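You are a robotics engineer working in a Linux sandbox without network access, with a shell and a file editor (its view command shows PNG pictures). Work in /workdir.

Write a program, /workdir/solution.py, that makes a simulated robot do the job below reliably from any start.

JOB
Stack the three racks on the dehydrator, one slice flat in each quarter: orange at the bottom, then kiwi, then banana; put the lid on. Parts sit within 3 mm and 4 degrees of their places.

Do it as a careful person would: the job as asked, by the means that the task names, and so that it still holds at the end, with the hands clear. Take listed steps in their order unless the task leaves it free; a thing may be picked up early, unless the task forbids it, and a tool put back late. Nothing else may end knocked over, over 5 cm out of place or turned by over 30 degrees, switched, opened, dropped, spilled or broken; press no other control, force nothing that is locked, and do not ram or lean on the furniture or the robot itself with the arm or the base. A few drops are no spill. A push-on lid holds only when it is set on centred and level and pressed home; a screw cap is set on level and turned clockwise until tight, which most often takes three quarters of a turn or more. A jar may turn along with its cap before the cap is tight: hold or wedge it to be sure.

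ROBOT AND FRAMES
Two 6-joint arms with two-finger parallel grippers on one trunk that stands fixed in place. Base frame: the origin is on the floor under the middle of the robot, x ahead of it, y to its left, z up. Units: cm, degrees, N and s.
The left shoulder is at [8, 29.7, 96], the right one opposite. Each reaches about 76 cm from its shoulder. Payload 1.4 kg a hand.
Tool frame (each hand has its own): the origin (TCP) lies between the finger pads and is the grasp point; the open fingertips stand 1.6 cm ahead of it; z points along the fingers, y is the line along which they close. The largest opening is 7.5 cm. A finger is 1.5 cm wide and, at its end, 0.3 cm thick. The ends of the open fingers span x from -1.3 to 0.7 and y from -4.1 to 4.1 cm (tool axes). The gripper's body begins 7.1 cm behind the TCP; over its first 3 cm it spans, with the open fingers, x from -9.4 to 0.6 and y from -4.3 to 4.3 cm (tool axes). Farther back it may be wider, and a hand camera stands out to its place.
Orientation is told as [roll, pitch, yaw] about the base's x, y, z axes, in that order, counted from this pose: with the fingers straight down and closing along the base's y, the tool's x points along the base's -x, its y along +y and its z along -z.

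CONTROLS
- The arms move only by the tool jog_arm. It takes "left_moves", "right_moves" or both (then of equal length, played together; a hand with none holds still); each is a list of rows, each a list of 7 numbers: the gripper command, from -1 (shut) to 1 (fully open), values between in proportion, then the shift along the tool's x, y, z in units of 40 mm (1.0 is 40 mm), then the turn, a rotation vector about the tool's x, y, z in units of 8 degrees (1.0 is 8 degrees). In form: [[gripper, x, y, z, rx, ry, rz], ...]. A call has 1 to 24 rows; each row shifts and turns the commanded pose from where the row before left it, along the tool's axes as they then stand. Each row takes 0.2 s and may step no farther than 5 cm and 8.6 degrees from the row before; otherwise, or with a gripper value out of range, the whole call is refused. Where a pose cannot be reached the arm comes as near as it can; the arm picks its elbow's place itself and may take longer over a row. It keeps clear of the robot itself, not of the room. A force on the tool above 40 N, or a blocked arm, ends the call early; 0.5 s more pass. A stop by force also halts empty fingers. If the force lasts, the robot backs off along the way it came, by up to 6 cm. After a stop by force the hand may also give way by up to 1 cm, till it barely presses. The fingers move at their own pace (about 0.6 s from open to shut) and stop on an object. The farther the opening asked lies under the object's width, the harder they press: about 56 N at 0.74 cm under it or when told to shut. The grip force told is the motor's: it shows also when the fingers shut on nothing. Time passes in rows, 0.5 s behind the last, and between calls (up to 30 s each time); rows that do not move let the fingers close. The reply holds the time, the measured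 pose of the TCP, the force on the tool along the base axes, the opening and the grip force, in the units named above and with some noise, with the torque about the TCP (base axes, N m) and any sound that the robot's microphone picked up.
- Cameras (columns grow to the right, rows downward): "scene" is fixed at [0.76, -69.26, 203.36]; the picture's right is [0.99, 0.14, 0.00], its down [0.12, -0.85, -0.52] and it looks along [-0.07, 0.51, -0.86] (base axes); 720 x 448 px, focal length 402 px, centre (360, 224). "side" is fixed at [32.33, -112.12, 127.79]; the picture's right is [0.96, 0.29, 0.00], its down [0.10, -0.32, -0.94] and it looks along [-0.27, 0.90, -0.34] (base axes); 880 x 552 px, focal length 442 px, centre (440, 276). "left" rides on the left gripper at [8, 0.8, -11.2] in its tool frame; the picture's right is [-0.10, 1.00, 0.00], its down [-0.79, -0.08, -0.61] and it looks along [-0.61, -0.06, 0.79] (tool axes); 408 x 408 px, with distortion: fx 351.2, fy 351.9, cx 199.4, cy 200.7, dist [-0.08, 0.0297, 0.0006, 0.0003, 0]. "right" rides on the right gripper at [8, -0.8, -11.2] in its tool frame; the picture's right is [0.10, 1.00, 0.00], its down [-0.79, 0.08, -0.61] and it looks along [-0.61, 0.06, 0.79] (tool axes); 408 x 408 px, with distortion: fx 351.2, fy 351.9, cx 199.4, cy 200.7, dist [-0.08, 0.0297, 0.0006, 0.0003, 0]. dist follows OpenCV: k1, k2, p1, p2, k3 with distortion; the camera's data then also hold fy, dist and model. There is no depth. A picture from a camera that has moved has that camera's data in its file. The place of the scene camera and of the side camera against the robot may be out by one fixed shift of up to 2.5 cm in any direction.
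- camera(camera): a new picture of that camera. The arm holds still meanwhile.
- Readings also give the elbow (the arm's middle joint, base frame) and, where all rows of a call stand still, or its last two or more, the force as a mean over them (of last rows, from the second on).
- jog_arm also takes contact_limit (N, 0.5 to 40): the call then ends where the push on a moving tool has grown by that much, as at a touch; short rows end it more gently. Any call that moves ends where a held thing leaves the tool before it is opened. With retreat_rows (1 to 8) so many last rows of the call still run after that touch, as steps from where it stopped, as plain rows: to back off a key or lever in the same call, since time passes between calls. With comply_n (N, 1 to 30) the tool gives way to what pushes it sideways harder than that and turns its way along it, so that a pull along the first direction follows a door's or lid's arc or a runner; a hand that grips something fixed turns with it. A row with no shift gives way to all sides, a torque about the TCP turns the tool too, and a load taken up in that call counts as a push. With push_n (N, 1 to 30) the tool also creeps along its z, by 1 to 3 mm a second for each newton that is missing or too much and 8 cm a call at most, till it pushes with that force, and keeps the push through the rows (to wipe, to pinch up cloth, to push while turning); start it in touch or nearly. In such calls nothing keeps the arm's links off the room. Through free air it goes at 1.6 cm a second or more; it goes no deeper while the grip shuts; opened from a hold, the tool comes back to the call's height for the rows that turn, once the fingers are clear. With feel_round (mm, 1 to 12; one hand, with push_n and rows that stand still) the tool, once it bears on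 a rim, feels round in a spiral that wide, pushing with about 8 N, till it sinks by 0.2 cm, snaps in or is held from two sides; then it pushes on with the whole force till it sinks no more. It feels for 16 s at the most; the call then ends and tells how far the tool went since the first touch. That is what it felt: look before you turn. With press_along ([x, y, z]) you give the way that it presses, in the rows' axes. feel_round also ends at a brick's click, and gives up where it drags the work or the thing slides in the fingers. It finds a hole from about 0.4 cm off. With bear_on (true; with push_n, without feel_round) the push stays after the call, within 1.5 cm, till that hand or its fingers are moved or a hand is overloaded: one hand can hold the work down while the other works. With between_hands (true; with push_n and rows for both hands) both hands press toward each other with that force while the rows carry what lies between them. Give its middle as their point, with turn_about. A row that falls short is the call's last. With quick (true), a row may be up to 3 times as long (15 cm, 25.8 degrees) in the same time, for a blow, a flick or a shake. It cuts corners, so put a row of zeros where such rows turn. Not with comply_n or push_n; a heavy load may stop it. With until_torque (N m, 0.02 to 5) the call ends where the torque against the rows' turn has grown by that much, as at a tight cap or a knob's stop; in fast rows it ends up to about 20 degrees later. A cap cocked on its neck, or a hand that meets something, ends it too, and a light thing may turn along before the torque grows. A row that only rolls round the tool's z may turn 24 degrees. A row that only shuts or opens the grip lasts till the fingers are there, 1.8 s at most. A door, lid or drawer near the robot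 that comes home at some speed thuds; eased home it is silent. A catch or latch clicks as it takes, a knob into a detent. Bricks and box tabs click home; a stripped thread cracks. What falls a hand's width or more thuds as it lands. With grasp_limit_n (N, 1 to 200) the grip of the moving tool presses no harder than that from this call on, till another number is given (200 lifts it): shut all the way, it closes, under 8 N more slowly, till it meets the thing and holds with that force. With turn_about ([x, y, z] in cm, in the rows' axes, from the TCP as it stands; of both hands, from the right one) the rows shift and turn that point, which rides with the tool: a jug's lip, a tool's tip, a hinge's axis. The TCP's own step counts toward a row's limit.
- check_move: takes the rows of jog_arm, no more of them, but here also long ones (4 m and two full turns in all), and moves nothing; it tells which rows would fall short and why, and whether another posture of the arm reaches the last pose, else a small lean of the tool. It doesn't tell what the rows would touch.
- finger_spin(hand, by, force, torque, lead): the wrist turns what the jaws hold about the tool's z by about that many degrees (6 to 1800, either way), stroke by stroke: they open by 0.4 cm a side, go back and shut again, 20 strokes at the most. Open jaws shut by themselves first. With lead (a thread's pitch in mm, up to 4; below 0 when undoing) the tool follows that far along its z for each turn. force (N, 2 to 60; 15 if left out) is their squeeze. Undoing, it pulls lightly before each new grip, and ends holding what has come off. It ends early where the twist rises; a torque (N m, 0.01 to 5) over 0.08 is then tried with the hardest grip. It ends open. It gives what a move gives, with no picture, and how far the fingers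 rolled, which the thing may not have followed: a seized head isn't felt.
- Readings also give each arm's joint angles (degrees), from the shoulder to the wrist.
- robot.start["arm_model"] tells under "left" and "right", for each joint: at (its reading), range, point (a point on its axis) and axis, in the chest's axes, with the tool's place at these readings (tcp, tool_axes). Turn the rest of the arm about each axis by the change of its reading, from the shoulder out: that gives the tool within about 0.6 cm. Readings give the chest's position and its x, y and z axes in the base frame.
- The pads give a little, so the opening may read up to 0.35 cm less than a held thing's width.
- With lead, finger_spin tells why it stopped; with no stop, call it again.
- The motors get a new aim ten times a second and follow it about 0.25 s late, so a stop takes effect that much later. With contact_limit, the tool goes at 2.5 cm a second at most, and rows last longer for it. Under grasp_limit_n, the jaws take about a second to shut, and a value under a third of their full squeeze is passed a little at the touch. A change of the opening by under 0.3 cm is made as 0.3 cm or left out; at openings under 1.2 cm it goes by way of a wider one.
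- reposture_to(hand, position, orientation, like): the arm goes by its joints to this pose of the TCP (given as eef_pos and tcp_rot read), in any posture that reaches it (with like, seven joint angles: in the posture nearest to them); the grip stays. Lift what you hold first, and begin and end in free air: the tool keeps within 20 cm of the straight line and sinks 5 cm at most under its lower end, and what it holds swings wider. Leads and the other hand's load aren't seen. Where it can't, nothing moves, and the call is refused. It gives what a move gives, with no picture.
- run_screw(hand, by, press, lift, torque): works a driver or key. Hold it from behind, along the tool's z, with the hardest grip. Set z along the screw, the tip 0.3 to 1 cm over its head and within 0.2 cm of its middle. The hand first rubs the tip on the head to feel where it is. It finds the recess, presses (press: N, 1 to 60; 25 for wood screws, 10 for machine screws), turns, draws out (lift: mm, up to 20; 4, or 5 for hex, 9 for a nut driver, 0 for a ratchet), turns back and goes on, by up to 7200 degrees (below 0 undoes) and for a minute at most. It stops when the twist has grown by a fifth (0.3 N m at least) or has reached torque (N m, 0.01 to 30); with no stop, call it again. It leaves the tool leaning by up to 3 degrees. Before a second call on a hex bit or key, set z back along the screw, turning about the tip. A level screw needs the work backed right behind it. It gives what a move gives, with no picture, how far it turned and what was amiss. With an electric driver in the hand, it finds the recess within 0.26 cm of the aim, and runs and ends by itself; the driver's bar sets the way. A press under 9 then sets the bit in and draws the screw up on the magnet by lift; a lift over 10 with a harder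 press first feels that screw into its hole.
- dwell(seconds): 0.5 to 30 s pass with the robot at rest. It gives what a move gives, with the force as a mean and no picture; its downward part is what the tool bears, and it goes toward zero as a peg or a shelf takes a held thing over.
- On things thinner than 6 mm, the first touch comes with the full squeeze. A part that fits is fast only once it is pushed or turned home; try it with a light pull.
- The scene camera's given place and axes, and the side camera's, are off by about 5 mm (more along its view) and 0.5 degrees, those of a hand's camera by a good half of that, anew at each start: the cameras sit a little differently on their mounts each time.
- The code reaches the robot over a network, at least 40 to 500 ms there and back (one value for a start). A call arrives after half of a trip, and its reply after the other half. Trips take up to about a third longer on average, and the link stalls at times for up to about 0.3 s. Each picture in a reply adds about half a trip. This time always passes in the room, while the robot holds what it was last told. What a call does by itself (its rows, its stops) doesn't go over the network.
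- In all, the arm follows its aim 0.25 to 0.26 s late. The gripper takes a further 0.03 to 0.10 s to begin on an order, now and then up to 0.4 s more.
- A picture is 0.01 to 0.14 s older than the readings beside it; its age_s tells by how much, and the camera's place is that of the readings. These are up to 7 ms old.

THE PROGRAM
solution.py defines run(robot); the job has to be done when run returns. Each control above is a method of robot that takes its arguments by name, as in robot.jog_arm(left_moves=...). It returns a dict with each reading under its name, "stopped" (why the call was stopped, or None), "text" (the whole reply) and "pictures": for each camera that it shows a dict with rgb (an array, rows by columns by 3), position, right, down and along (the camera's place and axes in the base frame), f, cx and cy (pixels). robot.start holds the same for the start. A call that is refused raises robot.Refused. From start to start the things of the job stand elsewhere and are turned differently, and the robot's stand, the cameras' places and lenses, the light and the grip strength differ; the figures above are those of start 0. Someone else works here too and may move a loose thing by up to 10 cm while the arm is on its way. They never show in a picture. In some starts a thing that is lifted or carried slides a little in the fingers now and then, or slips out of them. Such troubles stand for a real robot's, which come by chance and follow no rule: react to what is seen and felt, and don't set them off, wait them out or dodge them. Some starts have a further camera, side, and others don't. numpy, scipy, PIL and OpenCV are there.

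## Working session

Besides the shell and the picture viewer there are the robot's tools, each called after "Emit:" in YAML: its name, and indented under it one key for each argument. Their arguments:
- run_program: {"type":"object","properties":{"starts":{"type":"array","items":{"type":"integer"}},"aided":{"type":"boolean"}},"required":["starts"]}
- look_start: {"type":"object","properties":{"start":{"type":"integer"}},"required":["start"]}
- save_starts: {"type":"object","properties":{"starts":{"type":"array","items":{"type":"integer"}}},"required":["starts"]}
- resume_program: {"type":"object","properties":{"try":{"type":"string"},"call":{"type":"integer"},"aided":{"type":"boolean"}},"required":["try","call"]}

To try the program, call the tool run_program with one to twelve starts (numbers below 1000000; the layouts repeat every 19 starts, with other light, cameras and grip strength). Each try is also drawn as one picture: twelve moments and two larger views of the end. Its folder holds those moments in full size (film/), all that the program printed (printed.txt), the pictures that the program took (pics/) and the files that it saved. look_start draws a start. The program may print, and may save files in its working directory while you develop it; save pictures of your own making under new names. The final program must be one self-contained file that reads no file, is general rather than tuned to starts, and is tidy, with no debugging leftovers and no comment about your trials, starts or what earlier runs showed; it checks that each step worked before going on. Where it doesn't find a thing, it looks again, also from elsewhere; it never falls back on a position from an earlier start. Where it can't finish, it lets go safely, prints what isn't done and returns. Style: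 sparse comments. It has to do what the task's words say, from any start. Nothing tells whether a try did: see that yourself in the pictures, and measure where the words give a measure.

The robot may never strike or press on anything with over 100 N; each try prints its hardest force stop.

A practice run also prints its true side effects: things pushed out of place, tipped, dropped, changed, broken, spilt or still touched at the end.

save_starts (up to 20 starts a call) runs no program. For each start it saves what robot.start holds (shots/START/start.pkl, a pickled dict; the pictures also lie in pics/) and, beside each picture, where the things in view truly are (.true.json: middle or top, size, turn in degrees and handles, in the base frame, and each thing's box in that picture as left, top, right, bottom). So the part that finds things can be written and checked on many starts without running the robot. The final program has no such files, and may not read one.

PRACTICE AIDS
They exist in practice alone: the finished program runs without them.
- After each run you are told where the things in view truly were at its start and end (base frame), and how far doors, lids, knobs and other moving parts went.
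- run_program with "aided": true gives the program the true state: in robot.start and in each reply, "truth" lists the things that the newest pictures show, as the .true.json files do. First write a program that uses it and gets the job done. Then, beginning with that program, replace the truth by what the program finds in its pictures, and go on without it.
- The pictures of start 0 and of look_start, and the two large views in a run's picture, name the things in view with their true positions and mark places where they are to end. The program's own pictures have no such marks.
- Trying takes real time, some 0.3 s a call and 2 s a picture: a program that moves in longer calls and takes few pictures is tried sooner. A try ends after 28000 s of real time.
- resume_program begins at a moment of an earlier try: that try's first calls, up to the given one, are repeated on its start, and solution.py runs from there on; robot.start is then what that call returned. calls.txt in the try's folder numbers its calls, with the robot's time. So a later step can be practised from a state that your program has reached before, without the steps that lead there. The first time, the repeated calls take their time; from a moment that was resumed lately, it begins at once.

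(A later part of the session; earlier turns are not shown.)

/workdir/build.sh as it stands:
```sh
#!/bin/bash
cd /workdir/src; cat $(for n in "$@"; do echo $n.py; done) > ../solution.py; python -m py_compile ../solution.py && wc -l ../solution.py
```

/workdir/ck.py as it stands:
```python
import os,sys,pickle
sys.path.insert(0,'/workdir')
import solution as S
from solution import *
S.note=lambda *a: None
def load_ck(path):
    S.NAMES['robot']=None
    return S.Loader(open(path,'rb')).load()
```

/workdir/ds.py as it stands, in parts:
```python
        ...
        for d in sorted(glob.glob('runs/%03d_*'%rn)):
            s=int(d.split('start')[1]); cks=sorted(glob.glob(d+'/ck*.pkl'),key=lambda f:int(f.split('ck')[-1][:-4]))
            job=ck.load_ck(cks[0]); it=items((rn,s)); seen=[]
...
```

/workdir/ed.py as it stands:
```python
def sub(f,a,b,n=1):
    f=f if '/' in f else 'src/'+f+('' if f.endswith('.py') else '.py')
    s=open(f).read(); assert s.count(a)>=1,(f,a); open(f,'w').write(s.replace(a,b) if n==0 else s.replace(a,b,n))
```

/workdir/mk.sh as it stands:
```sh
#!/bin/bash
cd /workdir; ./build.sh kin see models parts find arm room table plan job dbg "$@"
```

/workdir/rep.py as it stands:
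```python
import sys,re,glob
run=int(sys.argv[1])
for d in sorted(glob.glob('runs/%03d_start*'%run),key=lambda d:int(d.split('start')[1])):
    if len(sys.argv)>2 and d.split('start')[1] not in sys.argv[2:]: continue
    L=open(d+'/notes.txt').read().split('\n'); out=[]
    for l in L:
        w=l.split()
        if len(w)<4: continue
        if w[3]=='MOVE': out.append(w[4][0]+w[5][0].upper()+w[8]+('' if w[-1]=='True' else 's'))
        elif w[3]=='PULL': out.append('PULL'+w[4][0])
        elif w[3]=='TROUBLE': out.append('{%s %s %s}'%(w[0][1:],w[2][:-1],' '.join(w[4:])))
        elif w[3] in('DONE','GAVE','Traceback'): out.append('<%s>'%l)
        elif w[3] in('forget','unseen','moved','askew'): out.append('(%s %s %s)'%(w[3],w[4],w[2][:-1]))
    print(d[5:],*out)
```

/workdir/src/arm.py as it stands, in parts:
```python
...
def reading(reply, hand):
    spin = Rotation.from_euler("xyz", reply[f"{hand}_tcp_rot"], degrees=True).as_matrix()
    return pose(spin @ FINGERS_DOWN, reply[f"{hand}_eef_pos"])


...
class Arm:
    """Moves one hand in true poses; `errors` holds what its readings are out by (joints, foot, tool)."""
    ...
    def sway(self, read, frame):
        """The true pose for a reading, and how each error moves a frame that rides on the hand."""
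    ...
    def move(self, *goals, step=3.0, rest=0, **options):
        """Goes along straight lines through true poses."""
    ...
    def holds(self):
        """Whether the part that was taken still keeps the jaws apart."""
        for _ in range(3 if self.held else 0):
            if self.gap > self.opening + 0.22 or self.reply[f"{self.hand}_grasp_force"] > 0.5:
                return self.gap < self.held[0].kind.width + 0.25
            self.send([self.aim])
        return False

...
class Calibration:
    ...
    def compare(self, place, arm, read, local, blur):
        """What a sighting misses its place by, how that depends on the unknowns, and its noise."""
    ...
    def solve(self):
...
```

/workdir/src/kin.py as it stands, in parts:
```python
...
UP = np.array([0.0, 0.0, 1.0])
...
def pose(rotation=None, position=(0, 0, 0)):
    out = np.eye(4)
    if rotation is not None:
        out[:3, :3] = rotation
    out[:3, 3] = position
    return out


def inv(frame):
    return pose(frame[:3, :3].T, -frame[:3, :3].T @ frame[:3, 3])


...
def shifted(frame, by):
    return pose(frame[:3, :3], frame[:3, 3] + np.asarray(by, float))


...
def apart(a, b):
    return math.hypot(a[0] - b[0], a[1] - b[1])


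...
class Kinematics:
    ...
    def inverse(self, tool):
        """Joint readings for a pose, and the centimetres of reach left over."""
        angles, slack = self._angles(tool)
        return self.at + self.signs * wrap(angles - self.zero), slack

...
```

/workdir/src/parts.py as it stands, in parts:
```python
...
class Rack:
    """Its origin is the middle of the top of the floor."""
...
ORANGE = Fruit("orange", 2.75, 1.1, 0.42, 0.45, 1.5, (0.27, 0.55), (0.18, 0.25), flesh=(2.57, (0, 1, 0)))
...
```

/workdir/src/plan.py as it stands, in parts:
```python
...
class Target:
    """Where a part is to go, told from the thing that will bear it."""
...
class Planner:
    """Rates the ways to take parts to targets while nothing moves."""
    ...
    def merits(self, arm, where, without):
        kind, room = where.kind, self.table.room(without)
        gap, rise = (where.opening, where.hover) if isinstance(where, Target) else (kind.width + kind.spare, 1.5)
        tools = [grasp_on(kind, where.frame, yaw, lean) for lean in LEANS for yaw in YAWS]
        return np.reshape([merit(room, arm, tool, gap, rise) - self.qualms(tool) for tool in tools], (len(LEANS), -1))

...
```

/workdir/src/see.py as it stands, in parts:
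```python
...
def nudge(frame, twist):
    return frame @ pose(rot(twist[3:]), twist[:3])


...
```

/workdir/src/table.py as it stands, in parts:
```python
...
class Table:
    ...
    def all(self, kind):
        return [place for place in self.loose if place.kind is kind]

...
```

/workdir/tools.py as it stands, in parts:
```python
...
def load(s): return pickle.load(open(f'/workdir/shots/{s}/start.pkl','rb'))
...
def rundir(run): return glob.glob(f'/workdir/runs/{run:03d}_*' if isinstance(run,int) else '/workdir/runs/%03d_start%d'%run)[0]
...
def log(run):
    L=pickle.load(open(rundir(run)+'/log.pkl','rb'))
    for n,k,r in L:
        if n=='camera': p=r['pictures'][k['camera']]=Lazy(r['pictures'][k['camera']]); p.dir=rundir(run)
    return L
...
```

```bash
cd /workdir && python - <<'EOF'
from ed import sub
sub('job','''        if arm.move(shifted(goal, 1.5 * UP), step=0.8):
''','''        if arm.move(shifted(goal, 1.5 * UP), step=0.8) and (not arm.holds() or arm.move(shifted(goal, 1.5 * UP))):
''')
EOF
./mk.sh; python rep.py 23 12; tail -22 runs/023_start12/notes.txt | head -5 | cut -c1-200; grep -E "MOVE|laid|sits" runs/023_start12/notes.txt | cut -c1-200
cat > p1.py <<'EOF'
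from ck import *
j=load_ck('runs/023_start12/ck217.pkl')
for p in j.stack+j.loose: print(p.kind.name,p.centre,round(p.yaw))
P=Planner(j); fruit=ORANGE
quarters = [Target(fruit, j.top, pose(None, q + fruit.origin * UP)) for q in Rack.quarters]
for w in quarters+j.all(fruit):
    for arm in j.arms:
        m=P.merits(arm,w,min(j.all(fruit),key=lambda p:apart(p.centre,w.centre)))
        print(type(w).__name__,w.centre,arm.hand,m.max(axis=1))
EOF
python p1.py 2>&1 | tail -40 | cut -c1-220
```

```text
2014 ../solution.py
023_start12 rL28 oR28 oR36 oL40 (unseen orange p35) oL40 oL40 (unseen orange p42) oR36 {217 p48 no orange slice can be brought to its quarter} {217 p48 no orange slice can be brought to its quarter} {217 p48 no orange slice can be brought to its quarter} {217 p48 no orange slice can be brought to its quarter} {217 p48 no orange slice can be brought to its quarter} {217 p48 no orange slice can be brought to its quarter} {217 p48 no orange slice can be brought to its quarter} {217 p48 no orange slice can be brought to its quarter} {217 p48 no orange slice can be brought to its quarter} {217 p48 no orange slice can be brought to its quarter} {217 p48 no orange slice can be brought to its quarter} {217 p48 no orange slice can be brought to its quarter} {217 p48 no orange slice can be brought to its quarter} {217 p48 no orange slice can be brought to its quarter} <[217 343 p48] GAVE UP too many tries failed>
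[217 343 p48] TROUBLE no orange slice can be brought to its quarter
[217 343 p48] ck
[217 343 p48] TROUBLE no orange slice can be brought to its quarter
[217 343 p48] ck
[217 343 p48] TROUBLE no orange slice can be brought to its quarter
[54 106 p24] MOVE rack left 6.40 lean 28 [56.16 24.47 74.03] to [58.03  2.63 81.83] True
[73 130 p27] sits [ 0.03 -0.08  0.11] [0.13 0.09 0.09 0.13] T[56.9, 2.7, 83.8] 87 t0 T[56.8, 2.7, 78.2] 87 t0
[77 134 p28] sits [-0.06  0.01  0.08] [0.09 0.07 0.07 0.09] T[56.9, 2.7, 83.8] 87 t0 T[56.8, 2.7, 78.2] 87 t0
[77 134 p28] MOVE orange right 4.05 lean 28 [ 58.61 -30.11  75.28] to [53.44 -1.47 82.98] True
[101 172 p31] laid [-2.6   1.28  0.  ] true (array([ 4.25, -4.68]), 0, 0.4)
[101 172 p31] MOVE orange right 3.31 lean 36 [ 58.29 -37.33  75.6 ] to [53.22  7.08 83.3 ] True
[122 203 p34] laid [1.09 0.01 0.  ] true (array([-4.38, -4.24]), 0, 0.4)
[122 203 p34] MOVE orange left 0.53 lean 40 [53.45  7.04 83.21] to [62.09  6.46 83.21] True
[149 250 p38] laid [2.94 0.7  0.  ] true (array([-4.35,  4.58]), 0, 0.4)
[149 250 p38] MOVE orange left 0.24 lean 40 [62.34  6.52 83.54] to [53.31  7.05 83.54] True
[173 276 p41] laid [ 0.39 -0.16  0.  ] true (array([-4.38, -4.34]), 0, 0.4)
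[173 276 p41] MOVE orange left 0.55 lean 40 [53.33  7.04 83.57] to [62.03  6.47 83.57] True
[193 304 p45] laid [1.29 1.   0.  ] true (array([-4.34,  4.38]), 0, 0.4)
[193 304 p45] MOVE orange right 3.37 lean 36 [ 58.59 -22.67  75.88] to [53.3   7.01 83.58] True
[217 343 p48] laid [-0.34  1.2   0.  ] true (array([-4.47, -4.44]), 0, 0.4)
dehydrator [57.44  2.42 81.57] 86
rack [57.41  2.38 82.44] -4
rack [77.67 25.56 74.64] 83
rack [57.09 48.36 74.64] 0
lid [ 77.87 -35.18  75.69] -8
banana [ 42.31 -18.42  76.04] 0
kiwi [ 51.64 -15.26  75.84] 0
orange [ 58.41 -15.66  75.84] 0
kiwi [ 50.37 -30.09  75.84] 0
banana [ 44.33 -29.85  76.04] 0
banana [ 44.04 -37.21  76.04] 0
kiwi [ 51.56 -22.36  75.84] 0
kiwi [ 51.5  -37.35  75.84] 0
banana [ 42.37 -23.81  76.04] 0
orange [52.49 -1.58 83.54] 0
orange [62.1   6.48 83.54] 0
orange [53.3   7.16 83.54] 0
Target [52.75 -1.7  83.54] left [-inf -inf -inf -inf -inf -inf 1.62 1.78 2.38 2.14 1.85 1.59 -inf -inf -inf]
Target [52.75 -1.7  83.54] right [-inf -inf -inf -inf -inf -inf -inf 1.05 1.23 1.54 1.6  1.34 -inf -inf -inf]
Target [53.33  7.04 83.54] left [-inf -inf -inf -inf 0.71 1.19 1.71 1.91 2.1  1.83 1.73 1.47 -inf -inf -inf]
Target [53.33  7.04 83.54] right [-inf -inf -inf -inf -inf -inf -inf -inf -inf 1.3  1.21 1.24 -inf -inf -inf]
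Target [61.49 -2.28 83.54] left [-inf -inf -inf -inf -inf -inf -inf -inf -inf -inf -inf 0.93 -inf -inf -inf]
Target [61.49 -2.28 83.54] right [-inf -inf -inf -inf -inf -inf -inf -inf -inf -inf -inf 0.47 -inf -inf -inf]
Target [62.07  6.46 83.54] left [-inf -inf -inf -inf -inf -inf -inf -inf -inf -inf 1.19 1.31 -inf -inf -inf]
Target [62.07  6.46 83.54] right [-inf -inf -inf -inf -inf -inf -inf -inf -inf -inf -inf -inf -inf -inf -inf]
Place [ 58.41 -15.66  75.84] left [-inf -inf -inf -inf -inf -inf -inf -inf -inf -inf -inf -inf -inf 2.75 -inf]
Place [ 58.41 -15.66  75.84] right [-inf -inf -inf -inf 2.97 3.64 3.95 3.95 3.95 3.95 3.95 3.95 3.75 3.75 -inf]
Place [52.49 -1.58 83.54] left [-inf -inf -inf -inf -inf -inf 1.39 1.6  1.9  1.75 -inf -inf -inf -inf -inf]
Place [52.49 -1.58 83.54] right [-inf -inf -inf -inf -inf -inf 0.55 0.9  1.16 1.25 -inf -inf -inf -inf -inf]
Place [62.1   6.48 83.54] left [-inf -inf -inf -inf -inf -inf -inf -inf -inf 0.55 0.92 -inf -inf -inf -inf]
Place [62.1   6.48 83.54] right [-inf -inf -inf -inf -inf -inf -inf -inf -inf -inf -inf -inf -inf -inf -inf]
Place [53.3   7.16 83.54] left [-inf -inf -inf -inf -inf -inf 0.79 1.03 1.16 -inf -inf -inf -inf -inf -inf]
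Place [53.3   7.16 83.54] right [-inf -inf -inf -inf -inf -inf -inf -inf  0.6 -inf -inf -inf -inf -inf -inf]
```

```bash
cd /workdir && cat > st.py <<'EOF'
import sys,re,glob,numpy as np
np.set_printoptions(precision=1,suppress=True,linewidth=200)
rows=[]
for run in sys.argv[1:]:
  for d in sorted(glob.glob('runs/%03d_start*'%int(run))):
    mv=None
    for l in open(d+'/notes.txt'):
        w=l.split()
        if len(w)<4: continue
        if w[3]=='MOVE': mv=w; rack=None
        if w[3]=='rack': rack=w[4]
        if w[3]=='laid' and mv[-1]=='True':
            n=[float(x) for x in re.findall(r'-?\d+\.?\d*',l.split('laid')[1])]
            if len(n)<5: continue
            m=np.hypot(*n[:2]); t=10*np.hypot(abs(n[3])-4.38,abs(n[4])-4.38); rows.append((d[5:],w[2],mv[4],mv[5],int(mv[8]),m,t,rack))
print(len(rows),'true',np.percentile([r[6] for r in rows],[50,75,90,95]),'meas',np.percentile([r[5] for r in rows],[50,75,90,95]))
for r in rows:
    if max(r[5:7])>1.7: print(*r[:5],'meas %.1f true %.1f'%r[5:7],r[7])
EOF
python st.py 23; grep -h FINAL runs/023_*/notes.txt | cut -c1-170 | head -24; sed -n '/p28. MOVE/,/p31. laid/p' runs/023_start12/notes.txt | cut -c1-200
```

```text
63 true [1.4 2.1 2.8 3.3] meas [1.1 1.6 2.5 2.9]
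023_start0 p37] orange left 28 meas 1.6 true 1.8 1.00
023_start12 p31] orange right 28 meas 2.9 true 3.3 1.00
023_start12 p38] orange left 40 meas 3.0 true 2.0 1.00
023_start13 p54] kiwi left 24 meas 2.0 true 1.7 none
023_start13 p57] kiwi left 24 meas 0.6 true 1.8 none
023_start13 p69] banana left 12 meas 1.9 true 2.3 1.00
023_start13 p72] banana left 12 meas 1.9 true 2.3 0.99
023_start13 p75] banana left 12 meas 1.1 true 2.0 1.00
023_start15 p37] orange left 36 meas 0.4 true 2.3 1.00
023_start15 p40] orange left 28 meas 1.1 true 2.0 1.00
023_start15 p49] kiwi left 28 meas 1.8 true 0.9 1.00
023_start15 p55] kiwi left 28 meas 1.2 true 2.1 1.00
023_start15 p70] banana left 16 meas 1.5 true 2.0 1.00
023_start15 p79] banana left 28 meas 2.1 true 2.8 1.00
023_start16 p31] orange left 24 meas 2.5 true 1.6 1.00
023_start16 p40] orange left 36 meas 0.4 true 2.5 1.00
023_start16 p60] kiwi left 36 meas 1.8 true 1.8 1.00
023_start16 p72] banana left 12 meas 2.7 true 3.2 1.00
023_start16 p75] banana left 12 meas 1.0 true 2.2 1.00
023_start16 p78] banana left 24 meas 4.0 true 1.9 1.00
023_start16 p81] banana left 24 meas 0.9 true 2.3 1.00
023_start4 p46] orange left 0 meas 1.5 true 2.2 1.00
023_start6 p40] orange left 32 meas 1.4 true 6.9 0.96
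023_start6 p43] orange left 32 meas 2.0 true 5.9 none
023_start6 p46] orange left 36 meas 2.6 true 0.5 1.00
023_start6 p52] orange left 32 meas 2.3 true 7.4 0.97
023_start6 p55] orange left 32 meas 5.2 true 3.1 1.00
023_start6 p58] orange left 4 meas 1.3 true 1.7 0.99
023_start6 p61] orange left 32 meas 0.2 true 2.8 none
023_start6 p77] orange left 0 meas 1.2 true 1.8 0.99
023_start6 p81] orange left 0 meas 1.5 true 1.7 0.99
[152 281 p43] FINAL [-0.37 -0.92  0.  ] [-0.37 -1.26  0.  ] [-0.78 -0.85  0.  ] [0.53 0.02 0.  ]
[248 443 p61] FINAL [-0.57  1.72  0.  ] [0.16 0.05 0.  ] [-0.95 -1.56  0.  ] [0.63 0.17 0.  ]
[346 606 p79] FINAL [ 1.18 -2.15  0.  ] [-1.13 -0.62  0.  ] [-0.34 -1.57  0.  ] [-0.52  0.07  0.  ]
[147 304 p41] FINAL [-0.43  0.1   0.  ] [-1.12 -0.31  0.  ] [-0.53 -0.21  0.  ] [-0.81 -2.24  0.  ]
[243 482 p59] FINAL [-0.33  1.46  0.  ] [-0.42  0.11  0.  ] [ 0.27 -0.66  0.  ] [ 0.49 -0.45  0.  ]
[350 690 p80] FINAL [-0.68 -0.32  0.  ] [-0.95  0.66  0.  ] [-1.64 -0.53  0.  ] [ 0.23 -1.21  0.  ]
[143 274 p41] FINAL [ 2.3  -0.42  0.  ] [0.02 1.31 0.  ] [-0.64 -1.08  0.  ] [ 0.94 -0.06  0.  ]
[259 469 p61] FINAL [-0.68  0.66  0.  ] [ 1.45 -0.47  0.  ] [ 0.57 -1.28  0.  ] [-0.37 -1.35  0.  ]
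[391 691 p85] FINAL [-1.69 -2.3   0.  ] [-0.94 -0.46  0.  ] [ 1.01 -0.73  0.  ] [-0.29 -0.06  0.  ]
[173 324 p47] FINAL [ 0.45 -0.42  0.  ] [0.12 1.36 0.  ] [ 0.46 -0.69  0.  ] [-0.01 -0.16  0.  ]
[288 466 p62] FINAL [ 2.25 -7.36  0.  ] [0.98 0.97 0.  ] [ 0.67 -3.18  0.  ] [1.35 3.19 0.  ]
[294 477 p65] FINAL [ 2.23 -7.37  0.  ] [0.98 0.96 0.  ] [ 0.63 -3.23  0.  ] [0.05 2.63 0.  ]
[300 488 p68] FINAL [ 2.29 -7.33  0.  ] [0.97 0.94 0.  ] [ 0.78 -3.18  0.  ] [-0.02  2.21  0.  ]
[306 499 p71] FINAL [ 2.22 -7.34  0.  ] [0.98 0.93 0.  ] [ 0.7  -3.15  0.  ] [0.08 2.28 0.  ]
[312 510 p74] FINAL [ 1.24 -0.37  0.  ] [0.03 7.89 0.  ] [-0.32  3.83  0.  ] [0.17 3.09 0.  ]
[330 533 p78] FINAL [ 1.25 -0.39  0.  ] [-1.31  8.2   0.  ] [-0.31  3.7   0.  ] [1.65 2.34 0.  ]
[352 560 p82] FINAL [ 2.18 -7.4   0.  ] [0.63 1.46 0.  ] [ 0.64 -3.22  0.  ] [1.65 2.25 0.  ]
[77 134 p28] MOVE orange right 4.05 lean 28 [ 58.61 -30.11  75.28] to [53.44 -1.47 82.98] True
[81 148 p29] seen orange [ 0.   0.  -2.   0.  -0.1  0. ] err[10. -0. -5.] t0
[85 153 p29] at grasp [-0.3 -0.3 -0.9 -0.2  0.1  0.2] lag [ 0.7 -0.1  0.8 -0.1 -0.   0.1] F [1.6, 0.9, 0.1]
[87 155 p29] grip 5.90 5.32 1.20
[90 161 p30] load 1.00 38 [ 1.5 -0.   1.5 -0.1  0.7 -0. ] err[2. 0. 1.] t1
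[90 161 p30] rack 1.00 433 [-8.  -0.5  4.3 -0.1 -0.5  0.2]
[98 169 p30] at put [ 0.3  0.1  0.4 -0.   0.1 -0.1] F [-1.3, -1.5, -1.0] T[51.9, -1.4, 83.1] 1 t0
[101 172 p31] laid [-2.6   1.28  0.  ] true (array([ 4.25, -4.68]), 0, 0.4)
```

```bash
cd /workdir && ls runs/023_start13 | grep -v '^p[0-9]\|^ck' ; cat > fin.py <<'EOF'
from tools import *
import sys
def last_truth(run):
    L=pickle.load(open(rundir(run)+'/log.pkl','rb')); T=[r['truth'] for n,k,r in L if r.get('truth')]
    return T
if __name__=='__main__':
    T=last_truth((23,13)); print(len(T))
    for t in T[-1]: print(t)
    print([len(t) for t in T[-30:]])
EOF
python fin.py 2>&1 | tail -30 | cut -c1-250; ls runs/023_start13/film | head -20
```

```text
calls.txt
film
film.png
log.pkl
meas.pkl
notes.txt
pics
printed.txt
solution.py
375
{'name': 'dehydrator base', 'centre': [40.8, 37.3, 78.2], 'size': [18.0, 18.0, 8.5], 'yaw': -99.0, 'tilt': 0, 'foot_top_z': [74.0, 82.5]}
{'name': 'drying rack', 'centre': [40.8, 37.2, 83.8], 'size': [18.0, 18.0, 4.0], 'yaw': -100.0, 'tilt': 0, 'foot_top_z': [81.8, 85.8]}
{'name': 'orange slice', 'centre': [35.7, 33.5, 82.7], 'size': [5.5, 5.5, 1.1], 'yaw': 170.0, 'tilt': 0, 'foot_top_z': [82.2, 83.3]}
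{'name': 'orange slice', 'centre': [45.8, 40.7, 82.7], 'size': [5.5, 5.5, 1.1], 'yaw': -160.0, 'tilt': 0, 'foot_top_z': [82.2, 83.3]}
{'name': 'orange slice', 'centre': [44.4, 32.2, 82.7], 'size': [5.5, 5.5, 1.1], 'yaw': 105.0, 'tilt': 0, 'foot_top_z': [82.2, 83.3]}
{'name': 'orange slice', 'centre': [37.3, 42.3, 82.7], 'size': [5.5, 5.5, 1.1], 'yaw': -71.0, 'tilt': 0, 'foot_top_z': [82.2, 83.3]}
{'name': 'drying rack', 'centre': [41.1, 37.4, 90.4], 'size': [18.0, 18.0, 4.0], 'yaw': -100.0, 'tilt': 0, 'foot_top_z': [88.4, 92.4]}
{'name': 'kiwi slice', 'centre': [37.4, 42.4, 86.0], 'size': [4.6, 4.6, 1.1], 'yaw': 60.0, 'tilt': 0, 'foot_top_z': [85.5, 86.6]}
{'name': 'kiwi slice', 'centre': [44.5, 32.4, 86.0], 'size': [4.6, 4.6, 1.1], 'yaw': 111.0, 'tilt': 0, 'foot_top_z': [85.5, 86.6]}
{'name': 'kiwi slice', 'centre': [45.9, 40.7, 86.0], 'size': [4.6, 4.6, 1.1], 'yaw': -100.0, 'tilt': 0, 'foot_top_z': [85.5, 86.6]}
{'name': 'kiwi slice', 'centre': [35.9, 33.7, 86.0], 'size': [4.6, 4.6, 1.1], 'yaw': -43.0, 'tilt': 0, 'foot_top_z': [85.5, 86.6]}
{'name': 'drying rack', 'centre': [41.0, 37.3, 87.1], 'size': [18.0, 18.0, 4.0], 'yaw': -100.0, 'tilt': 0, 'foot_top_z': [85.1, 89.1]}
{'name': 'banana slice', 'centre': [46.0, 40.8, 89.4], 'size': [3.3, 3.3, 1.3], 'yaw': 115.0, 'tilt': 0, 'foot_top_z': [88.8, 90.1]}
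{'name': 'banana slice', 'centre': [44.7, 32.1, 89.4], 'size': [3.3, 3.3, 1.3], 'yaw': 165.0, 'tilt': 0, 'foot_top_z': [88.8, 90.1]}
{'name': 'banana slice', 'centre': [35.9, 33.7, 89.4], 'size': [3.3, 3.3, 1.3], 'yaw': -130.0, 'tilt': 0, 'foot_top_z': [88.8, 90.1]}
{'name': 'banana slice', 'centre': [37.4, 42.4, 89.4], 'size': [3.3, 3.3, 1.3], 'yaw': -65.0, 'tilt': 0, 'foot_top_z': [88.8, 90.1]}
[16, 16, 16, 16, 16, 16, 16, 16, 16, 16, 16, 16, 16, 16, 16, 16, 16, 16, 16, 16, 16, 16, 16, 16, 16, 16, 16, 16, 16, 16]
00_0s.png
01_25s.png
02_53s.png
03_78s.png
04_132s.png
05_168s.png
06_226s.png
07_283s.png
08_349s.png
09_432s.png
10_534s.png
11_650s.png
```

```bash
cd /workdir && cat > fin.py <<'EOF'
from tools import *
import sys
def turn2(d): c,s=np.cos(np.radians(d)),np.sin(np.radians(d)); return np.array([[c,-s],[s,c]])
def final(run):
    L=pickle.load(open(rundir(run)+'/log.pkl','rb')); T=[r['truth'] for n,k,r in L if r.get('truth')]
    last=T[-1]; base=[t for TT in T for t in TT if 'base' in t['name']][-1]; B=np.array(base['centre'][:2]); R=turn2(-base['yaw'])
    on=[t for t in last if np.hypot(*(t['centre'][:2]-B))<9]
    racks=sorted([t for t in on if 'rack' in t['name']],key=lambda t:t['centre'][2]); out=[]
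    lids=[t for TT in T for t in TT if 'lid' in t['name']]
    for t in racks+lids[-1:]:
        d=R@(t['centre'][:2]-B)*10; s='%s%.1f(%.0f,%.0f,%.0fd,t%d)'%(t['name'].split()[-1][0].upper(),t['centre'][2],*d,(t['yaw']-base['yaw']+45)%90-45,t['tilt'])
        for u in on:
            if 'slice' in u['name'] and -2<u['centre'][2]-t['centre'][2]<1:
                s+=' %s%.1f/%.1f'%(u['name'][0],10*np.hypot(*(abs(turn2(-t['yaw'])@(np.array(u['centre'][:2])-t['centre'][:2]))-4.38)),10*np.hypot(*(abs(R@(u['centre'][:2]-B))-4.38)))+('t%d'%u['tilt'] if u['tilt'] else '')
        out.append(s)
    return ' | '.join(out)
if __name__=='__main__':
    r=int(sys.argv[1])
    for s in sys.argv[2:] or sorted(int(d.split('start')[1]) for d in glob.glob('runs/%03d_start*'%r)): print(s,final((r,int(s))))
EOF
python fin.py 23 13 15 16 4 2>&1 | tail | cut -c1-400; python fin.py 16 9 | cut -c1-400; tail -12 runs/023_start13/notes.txt | cut -c1-200; grep -h -E "sits|lower" runs/023_start{13,15,16}/notes.txt | cut -c1-160
```

```text
13 R83.8(1,0,-1d,t0) o1.5/1.8 o0.9/2.4 o0.9/1.0 o0.6/1.4 | R87.1(-0,2,-1d,t0) k0.5/2.6 k1.8/1.3 k2.3/2.6 k0.5/1.2 | R90.4(-1,3,-1d,t0) b2.3/2.4 b2.3/3.2 b1.9/1.2 b1.6/2.6
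15 R83.8(1,1,0d,t0) o2.0/1.5 o0.9/1.0 o1.0/0.9 o2.3/3.0 | R87.1(1,1,0d,t0) k1.5/0.1 k1.0/2.3 k1.0/2.2 k0.9/1.0 | R90.4(2,2,-1d,t0) b1.2/1.0 b2.0/3.7 b2.8/3.0 b1.2/2.9
16 R83.8(1,-1,0d,t0) o0.4/1.0 o2.9/3.4 o0.8/0.7 o1.7/1.0 | R87.1(2,-2,0d,t0) k1.8/3.3 k1.9/2.8 k0.7/2.6 k1.8/1.0 | R90.4(2,-1,0d,t0) b0.4/2.4 b3.2/1.0 b1.8/1.9 b1.3/1.8
4 R83.8(0,1,0d,t0) o2.2/1.7 o0.8/2.1 o0.8/1.2 o0.3/1.1 | R87.1(0,2,0d,t0) k1.2/2.8 k9.7/8.9 k31.3/32.2t7
9 R83.8(1,-0,0d,t0) o1.2/0.3 o1.8/2.8 o0.3/1.2t180 o1.8/0.8 | R87.1(1,1,0d,t0) k2.5/1.1 k1.8/1.1 k1.7/0.3 k1.2/1.2 | R90.4(0,2,0d,t0) b1.8/2.8 b1.2/0.8 b0.8/1.2 b2.3/0.8
[346 606 p79] ck
[348 608 p80] MOVE lid left 4.90 lean 40 [63.57  0.31 75.56] to [40.47 37.35 93.26] True
[351 615 p81] seen lid [ 1.6 -0.8  2.7 -0.2 -0.4  0.1] None
[358 624 p81] at grasp [-0.7  0.8 -0.1  0.1 -0.2  0. ] lag [ 0.7 -2.1 -0.5 -0.   0.3 -0.2] F [0.9, -0.5, -0.1]
[360 626 p81] grip 3.55 3.07 31.40
[364 635 p82] load 0.97 73 [-1.5  1.2  2.6 -0.3 -0.3 -0. ] None
[368 641 p82] lower [-1.4  0.1  1.1 -0.2 -0.6 -0.3] 0.01 F [-0.6, -1.7, 1.8]
[369 641 p83] load 0.93 70 [-0.1  0.2  0.   0.4  0.4  0.2] None
[369 641 p83] sits [ 0.16 -0.1   0.01] [0.02 0.   0.01 0.02] T[41.1, 37.4, 90.4] 80 t0 T[40.8, 37.3, 78.2] 81 t0
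[371 644 p83] ck
[373 647 p84] sits [ 0.08 -0.23 -0.09] [-0.12 -0.1  -0.05 -0.07] T[41.1, 37.4, 90.4] 80 t0 T[40.8, 37.3, 78.2] 81 t0
[373 647 p84] DONE
[66 140 p26] lower [ 0.3 -0.4 -0.6 -0.1  0.1  0.1] 0.06 F [0.3, 0.4, 2.8]
[67 140 p27] sits [-0.05  0.01  0.06] [0.07 0.06 0.04 0.05] T[40.8, 37.2, 83.8] 80 t0 T[40.8, 37.3, 78.2] 81 t0
[71 144 p28] sits [-0.03 -0.04  0.02] [0.03 0.02 0.01 0.03] T[40.8, 37.2, 83.8] 80 t0 T[40.8, 37.3, 78.2] 81 t0
[172 314 p46] lower [-1.2 -0.7  0.1 -0.1 -0.4  0.1] 0.06 F [0.0, 1.6, 2.5]
[173 314 p47] sits [ 0.04 -0.12  0.06] [0.08 0.05 0.04 0.07] T[40.9, 37.3, 87.1] 80 t0 T[40.8, 37.3, 78.2] 81 t0
[177 320 p48] sits [ 0.25 -0.03 -0.  ] [-0.01 -0.01  0.    0.  ] T[40.9, 37.3, 87.1] 80 t0 T[40.8, 37.3, 78.2] 81 t0
[269 476 p64] lower [-1.2  0.9  0.6 -0.2 -0.7 -0.4] 0.03 F [-1.4, -0.8, 1.9]
[270 476 p65] sits [ 0.17 -0.05  0.04] [0.07 0.02 0.01 0.05] T[41.1, 37.4, 90.4] 80 t0 T[40.8, 37.3, 78.2] 81 t0
[274 482 p66] sits [ 0.23 -0.05 -0.02] [-0.02 -0.02 -0.01 -0.01] T[41.1, 37.4, 90.4] 80 t0 T[40.8, 37.3, 78.2] 81 t0
[368 641 p82] lower [-1.4  0.1  1.1 -0.2 -0.6 -0.3] 0.01 F [-0.6, -1.7, 1.8]
[369 641 p83] sits [ 0.16 -0.1   0.01] [0.02 0.   0.01 0.02] T[41.1, 37.4, 90.4] 80 t0 T[40.8, 37.3, 78.2] 81 t0
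[373 647 p84] sits [ 0.08 -0.23 -0.09] [-0.12 -0.1  -0.05 -0.07] T[41.1, 37.4, 90.4] 80 t0 T[40.8, 37.3, 78.2] 81 t0
[67 158 p26] lower [-0.1 -0.4 -0.6 -0.  -0.2 -0.1] 0.06 F [0.8, 0.7, 4.1]
[68 158 p27] sits [-0.03 -0.03  0.06] [0.08 0.08 0.04 0.04] T[52.0, 30.2, 83.8] 84 t0 T[52.0, 30.3, 78.2] 84 t0
[72 164 p28] sits [-0.24 -0.06  0.06] [0.08 0.05 0.03 0.06] T[52.0, 30.2, 83.8] 84 t0 T[52.0, 30.3, 78.2] 84 t0
[166 340 p44] lower [-0.6  0.3 -0.4  0.1 -0.2 -0.1] 0.07 F [0.7, -1.0, 3.3]
[167 340 p45] sits [0.01 0.05 0.07] [0.09 0.05 0.05 0.09] T[52.1, 30.2, 83.8] 84 t0 T[52.0, 30.3, 78.2] 84 t0
[171 346 p46] sits [0.02 0.18 0.02] [0.02 0.   0.01 0.03] T[52.1, 30.2, 83.8] 84 t0 T[52.0, 30.3, 78.2] 84 t0
[267 536 p65] lower [-0.9 -0.6  0.2 -0.1 -0.1  0. ] 0.03 F [-1.7, -0.7, 0.2]
[268 536 p66] sits [-0.   -0.1   0.03] [0.06 0.02 0.   0.04] T[52.1, 30.2, 87.1] 84 t0 T[52.0, 30.3, 78.2] 84 t0
[272 543 p67] sits [ 0.05 -0.13 -0.05] [-0.06 -0.04 -0.04 -0.05] T[52.1, 30.2, 87.1] 84 t0 T[52.0, 30.3, 78.2] 84 t0
[381 770 p86] lower [-1.2  0.6  3.  -0.1 -0.8  0.2] -0.07 F [-1.8, -0.1, 1.0]
[409 835 p93] lower [-1.2 -0.1  0.3  0.2 -0.4  0.3] 0.03 F [-1.1, -0.6, -0.7]
[410 835 p94] sits [-0.01 -0.13  0.02] [0.04 0.04 0.01 0.01] T[52.2, 30.1, 90.4] 83 t0 T[52.0, 30.3, 78.2] 84 t0
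[414 841 p95] sits [-0.01 -0.19 -0.01] [ 0.   -0.01 -0.02 -0.01] T[52.2, 30.1, 90.4] 83 t0 T[52.0, 30.3, 78.2] 84 t0
[68 148 p26] lower [-0.2 -0.3 -0.3 -0.  -0.1 -0.2] 0.03 F [-0.7, -1.5, 2.5]
[69 148 p27] sits [-0.01 -0.03  0.03] [0.03 0.04 0.04 0.02] T[49.6, 29.8, 83.8] 89 t0 T[49.5, 29.9, 78.2] 88 t0
[73 154 p28] sits [-0.3   0.01  0.01] [-0.   -0.01  0.02  0.03] T[49.6, 29.8, 83.8] 89 t0 T[49.5, 29.9, 78.2] 88 t0
[160 306 p44] lower [-1.9  0.7  1.1 -0.1  0.  -0.1] 0.02 F [-0.6, -0.4, 3.9]
[161 306 p45] sits [0.12 0.2  0.02] [ 0.03  0.05  0.01 -0.  ] T[49.6, 29.8, 83.8] 88 t0 T[49.5, 29.9, 78.2] 88 t0
[165 312 p46] sits [ 0.11  0.02 -0.06] [-0.07 -0.09 -0.04 -0.02] T[49.6, 29.8, 83.8] 88 t0 T[49.5, 29.9, 78.2] 88 t0
[287 523 p67] lower [-0.3  2.7  0.4  0.2 -0.4 -0.3] -0.02 F [0.3, -0.7, 3.1]
[288 523 p68] sits [-0.09  0.26 -0.01] [ 0.    0.01 -0.02 -0.03] T[49.7, 30.1, 87.1] 88 t0 T[49.5, 29.9, 78.2] 88 t0
[292 529 p69] sits [-0.11  0.09 -0.03] [-0.04 -0.04 -0.01 -0.01] T[49.7, 30.1, 87.1] 88 t0 T[49.5, 29.9, 78.2] 88 t0
[426 758 p91] lower [-4.8  2.   4.2 -0.1 -1.3 -0. ] 0.16 F [-1.1, 0.6, 2.0]
[456 816 p100] lower [-1.   0.1  0.6  0.1 -0.   0.3] -0.02 F [-1.9, -0.1, -1.5]
[457 816 p101] sits [ 0.12  0.02 -0.03] [-0.03 -0.02 -0.02 -0.03] T[49.6, 30.1, 90.4] 88 t0 T[49.5, 29.9, 78.2] 88 t0
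[461 821 p102] sits [ 0.12 -0.01 -0.02] [-0.03 -0.01 -0.01 -0.03] T[49.6, 30.1, 90.4] 88 t0 T[49.5, 29.9, 78.2] 88 t0
```

```bash
cd /workdir && cat > b1.py <<'EOF'
from ck import *
from tools import rundir
import glob,sys
np.set_printoptions(precision=2,suppress=True,linewidth=200)
def data(run):
    d=rundir(run); L=pickle.load(open(d+'/log.pkl','rb'))
    j=load_ck(max(glob.glob(d+'/ck*.pkl'),key=lambda f:int(f.split('ck')[-1][:-4])))
    hist={}
    for arm in j.arms:
        aim=reading(L[0][2],arm.hand); q=arm.kin.inverse(aim)[0]; state=np.zeros(6); rq=q; rstate=np.zeros(6)
        for i,(n,k,r) in enumerate(L):
            if n!='jog_arm' or arm.hand+'_moves' not in k: continue
            for row in k[arm.hand+'_moves']:
                aim=nudge(aim,np.concatenate([np.array(row[1:4])*4,np.radians(np.array(row[4:])*8)]))
                q2=arm.kin.inverse(aim)[0]; state=np.clip(state+(q2-q),-.4,.4); q=q2
            read=reading(r,arm.hand); rq2=arm.kin.inverse(read)[0]
            hist[arm.hand,read.tobytes()]=(i,state/.4,q-rq2,r)
            if r['stopped']: aim=read
    out=[]
    for s in j.calibration.sightings:
        place,arm,read,local,blur=s
        if (arm.hand,read.tobytes()) not in hist: continue
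        miss,slope,noise=j.calibration.compare(*s)
        out.append(dict(miss=miss,slope=slope,blur=blur,sway=arm.sway(read,arm.mount@local)[1],arm=j.arms.index(arm),q=arm.kin.inverse(read)[0],h=hist[arm.hand,read.tobytes()],kind=place.kind.name,read=read,kin=arm.kin))
    return j,out
def fit(D,extra,spread,play=0.12):
    X=[extra(d) for d in D]; n=D[0]['slope'].shape[1]; m=X[0].shape[1]
    stiff=np.concatenate([Arm.SPREAD]*2+[np.full(n-36,20.),np.broadcast_to(spread,m)])**-2.; x=np.zeros(n+m)
    for it in range(5):
        N=np.diag(stiff); p=np.zeros(n+m); ll=0
        for d,e in zip(D,X):
            A=np.hstack([d['slope'],e]); C=d['blur']+(d['sway'][:,:6]*np.radians(play)**2)@d['sway'][:,:6].T+np.diag([.01]*3+[.0003]*3)**2; W=np.linalg.inv(C); r=d['miss']+A@x; c=r@W@r
            ll+=25*np.log(1+c/25)+np.linalg.slogdet(C)[1]; W=W/(1+c/25); N+=A.T@W@A; p+=A.T@W@d['miss']
        ll+=x@(stiff*x)+np.linalg.slogdet(N)[1]-np.log(stiff).sum()
        x=-np.linalg.solve(N,p)
    R=np.array([d['miss']+np.hstack([d['slope'],e])@x for d,e in zip(D,X)])
    return x[n:],np.sqrt(np.diag(np.linalg.inv(N)))[n:],R,ll
if __name__=='__main__':
  for s in (13,15,16,4):
    j,D=data((23,s))
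    x,sd,R,ll=fit(D,lambda d:np.zeros((6,0)),1); print(s,len(D),'rms',np.median(abs(R[:,:3]),axis=0)*15,'ll %.0f'%ll)
    x,sd,R,ll=fit(D,lambda d:d['sway'][:,:6]*d['h'][1]*(d['arm']==0),np.radians(.5)); print('  backlash',np.degrees(x),np.degrees(sd),np.median(abs(R[:,:3]),axis=0)*15,'ll %.0f'%ll)
    x,sd,R,ll=fit(D,lambda d:d['sway'][:,:6]*np.radians(d['h'][2])*(d['arm']==0),1); print('  lag',x,sd,np.median(abs(R[:,:3]),axis=0)*15,'ll %.0f'%ll)
EOF
time python b1.py 2>&1 | tail -30 | cut -c1-220
```

```text
13 42 rms [0.62 0.4  0.42] ll -1500
  backlash [-0.07  0.   -0.03 -0.06 -0.05 -0.03] [0.03 0.03 0.04 0.04 0.04 0.03] [0.6  0.4  0.44] ll -1475
  lag [ 0.15 -0.05 -0.02 -0.13 -0.1  -0.07] [0.2  0.11 0.1  0.09 0.16 0.13] [0.57 0.45 0.45] ll -1478
15 57 rms [0.69 0.64 0.57] ll -2028
  backlash [-0.02 -0.02 -0.01 -0.02 -0.03 -0.01] [0.03 0.02 0.03 0.03 0.03 0.03] [0.67 0.53 0.46] ll -1996
  lag [-0.06 -0.08 -0.03 -0.03 -0.12 -0.06] [0.25 0.09 0.09 0.08 0.11 0.12] [0.73 0.57 0.52] ll -2002
16 60 rms [0.44 0.75 0.45] ll -2122
  backlash [-0.03 -0.01 -0.02 -0.06 -0.05 -0.02] [0.03 0.02 0.03 0.03 0.03 0.03] [0.45 0.72 0.4 ] ll -2096
  lag [-0.06  0.01 -0.04 -0.05 -0.2  -0.04] [0.14 0.07 0.06 0.07 0.11 0.08] [0.42 0.75 0.38] ll -2096
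4 69 rms [0.22 1.05 0.47] ll -2707
  backlash [-0.08 -0.04 -0.   -0.03  0.01  0.03] [0.02 0.02 0.03 0.03 0.03 0.03] [0.28 0.34 0.23] ll -2695
  lag [-0.29 -0.08 -0.08 -0.1   0.06  0.1 ] [0.18 0.07 0.07 0.07 0.09 0.08] [0.28 0.78 0.35] ll -2684
real	0m1.313s
user	0m1.369s
sys	0m0.073s
```

```bash
cd /workdir && cat > b2.py <<'EOF'
from b1 import *
for s in (13,15,16,4,6,12,0):
    j,D=data((23,s)); print(s,len(D))
    for play in (0.015,0.03,0.06,0.1):
        x0,sd,R0,l0=fit(D,lambda d:np.zeros((6,0)),1,play)
        x,sd,R,l1=fit(D,lambda d:np.hstack([d['sway'][:,:6]*d['h'][1]*(d['arm']==a) for a in (0,1)]),np.radians(.1),play)
        print('  ',play,'%.0f %.0f'%(l0,l1),np.degrees(x[:6]),np.median(abs(R0[:,:3]),axis=0)*15,np.median(abs(R[:,:3]),axis=0)*15)
EOF
python b2.py 2>&1 | tail -40 | cut -c1-200
```

```text
13 42
   0.015 -1427 -1499 [-0.08 -0.03 -0.04 -0.05 -0.07 -0.03] [0.51 0.28 0.34] [0.35 0.23 0.22]
   0.03 -1550 -1575 [-0.08 -0.02 -0.04 -0.05 -0.07 -0.03] [0.61 0.31 0.32] [0.37 0.25 0.21]
   0.06 -1580 -1577 [-0.07 -0.01 -0.03 -0.05 -0.06 -0.03] [0.63 0.34 0.34] [0.48 0.41 0.31]
   0.1 -1530 -1521 [-0.07 -0.   -0.03 -0.05 -0.05 -0.03] [0.62 0.39 0.38] [0.59 0.41 0.38]
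15 57
   0.015 -1962 -2005 [-0.02 -0.03 -0.01 -0.01  0.03  0.04] [0.48 0.3  0.46] [0.37 0.22 0.3 ]
   0.03 -2144 -2145 [-0.02 -0.03 -0.01 -0.02  0.01  0.02] [0.45 0.37 0.5 ] [0.41 0.26 0.28]
   0.06 -2161 -2146 [-0.03 -0.02 -0.01 -0.02 -0.01  0.  ] [0.5  0.51 0.49] [0.47 0.38 0.34]
   0.1 -2074 -2058 [-0.02 -0.02 -0.01 -0.02 -0.03 -0.01] [0.65 0.6  0.52] [0.51 0.48 0.42]
16 60
   0.015 -2017 -2046 [-0.04 -0.03 -0.02 -0.04 -0.05 -0.02] [0.25 0.47 0.43] [0.26 0.49 0.32]
   0.03 -2209 -2215 [-0.04 -0.03 -0.02 -0.04 -0.05 -0.03] [0.22 0.51 0.49] [0.27 0.46 0.38]
   0.06 -2247 -2239 [-0.04 -0.02 -0.02 -0.05 -0.05 -0.03] [0.31 0.6  0.37] [0.27 0.51 0.34]
   0.1 -2168 -2157 [-0.03 -0.01 -0.02 -0.06 -0.05 -0.02] [0.4  0.65 0.41] [0.39 0.65 0.39]
4 69
   0.015 -2589 -2984 [-0.05 -0.06 -0.01 -0.03  0.09  0.07] [0.28 0.8  0.37] [0.23 0.18 0.2 ]
   0.03 -2828 -3020 [-0.06 -0.06 -0.01 -0.04  0.07  0.06] [0.26 0.92 0.38] [0.25 0.2  0.23]
   0.06 -2874 -2929 [-0.07 -0.05 -0.01 -0.03  0.04  0.04] [0.24 1.   0.45] [0.26 0.23 0.24]
   0.1 -2767 -2778 [-0.08 -0.04 -0.   -0.03  0.01  0.03] [0.24 1.05 0.45] [0.28 0.31 0.23]
6 55
   0.015 -1224 -1281 [-0.04 -0.05 -0.02  0.02  0.01  0.01] [0.21 0.43 0.43] [0.25 0.47 0.23]
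   0.03 -1480 -1505 [-0.04 -0.05 -0.02  0.02  0.    0.01] [0.3  0.42 0.45] [0.36 0.49 0.21]
   0.06 -1623 -1623 [-0.04 -0.05 -0.02  0.02 -0.    0.01] [0.34 0.48 0.48] [0.38 0.48 0.23]
   0.1 -1634 -1626 [-0.03 -0.05 -0.02  0.03 -0.01  0.  ] [0.49 0.54 0.51] [0.42 0.54 0.24]
12 30
   0.015 -929 -949 [-0.02 -0.05 -0.01 -0.02  0.    0.01] [0.32 0.38 0.59] [0.23 0.17 0.5 ]
   0.03 -993 -987 [-0.01 -0.05 -0.   -0.02  0.01  0.01] [0.32 0.33 0.67] [0.34 0.25 0.59]
   0.06 -1012 -995 [-0.01 -0.05  0.01 -0.01  0.    0.  ] [0.47 0.42 0.75] [0.43 0.34 0.72]
   0.1 -993 -977 [-0.02 -0.04  0.01 -0.01 -0.   -0.  ] [0.64 0.59 0.84] [0.71 0.43 0.79]
0 19
   0.015 -478 -494 [-0.05 -0.04 -0.04 -0.06  0.01  0.05] [0.29 0.4  0.38] [0.25 0.17 0.21]
   0.03 -523 -518 [-0.05 -0.02 -0.04 -0.05 -0.    0.03] [0.28 0.29 0.38] [0.32 0.19 0.25]
   0.06 -533 -521 [-0.04 -0.01 -0.03 -0.04 -0.02  0.02] [0.39 0.38 0.38] [0.29 0.36 0.42]
   0.1 -515 -505 [-0.03 -0.   -0.03 -0.03 -0.04  0.01] [0.44 0.48 0.42] [0.49 0.45 0.52]
```

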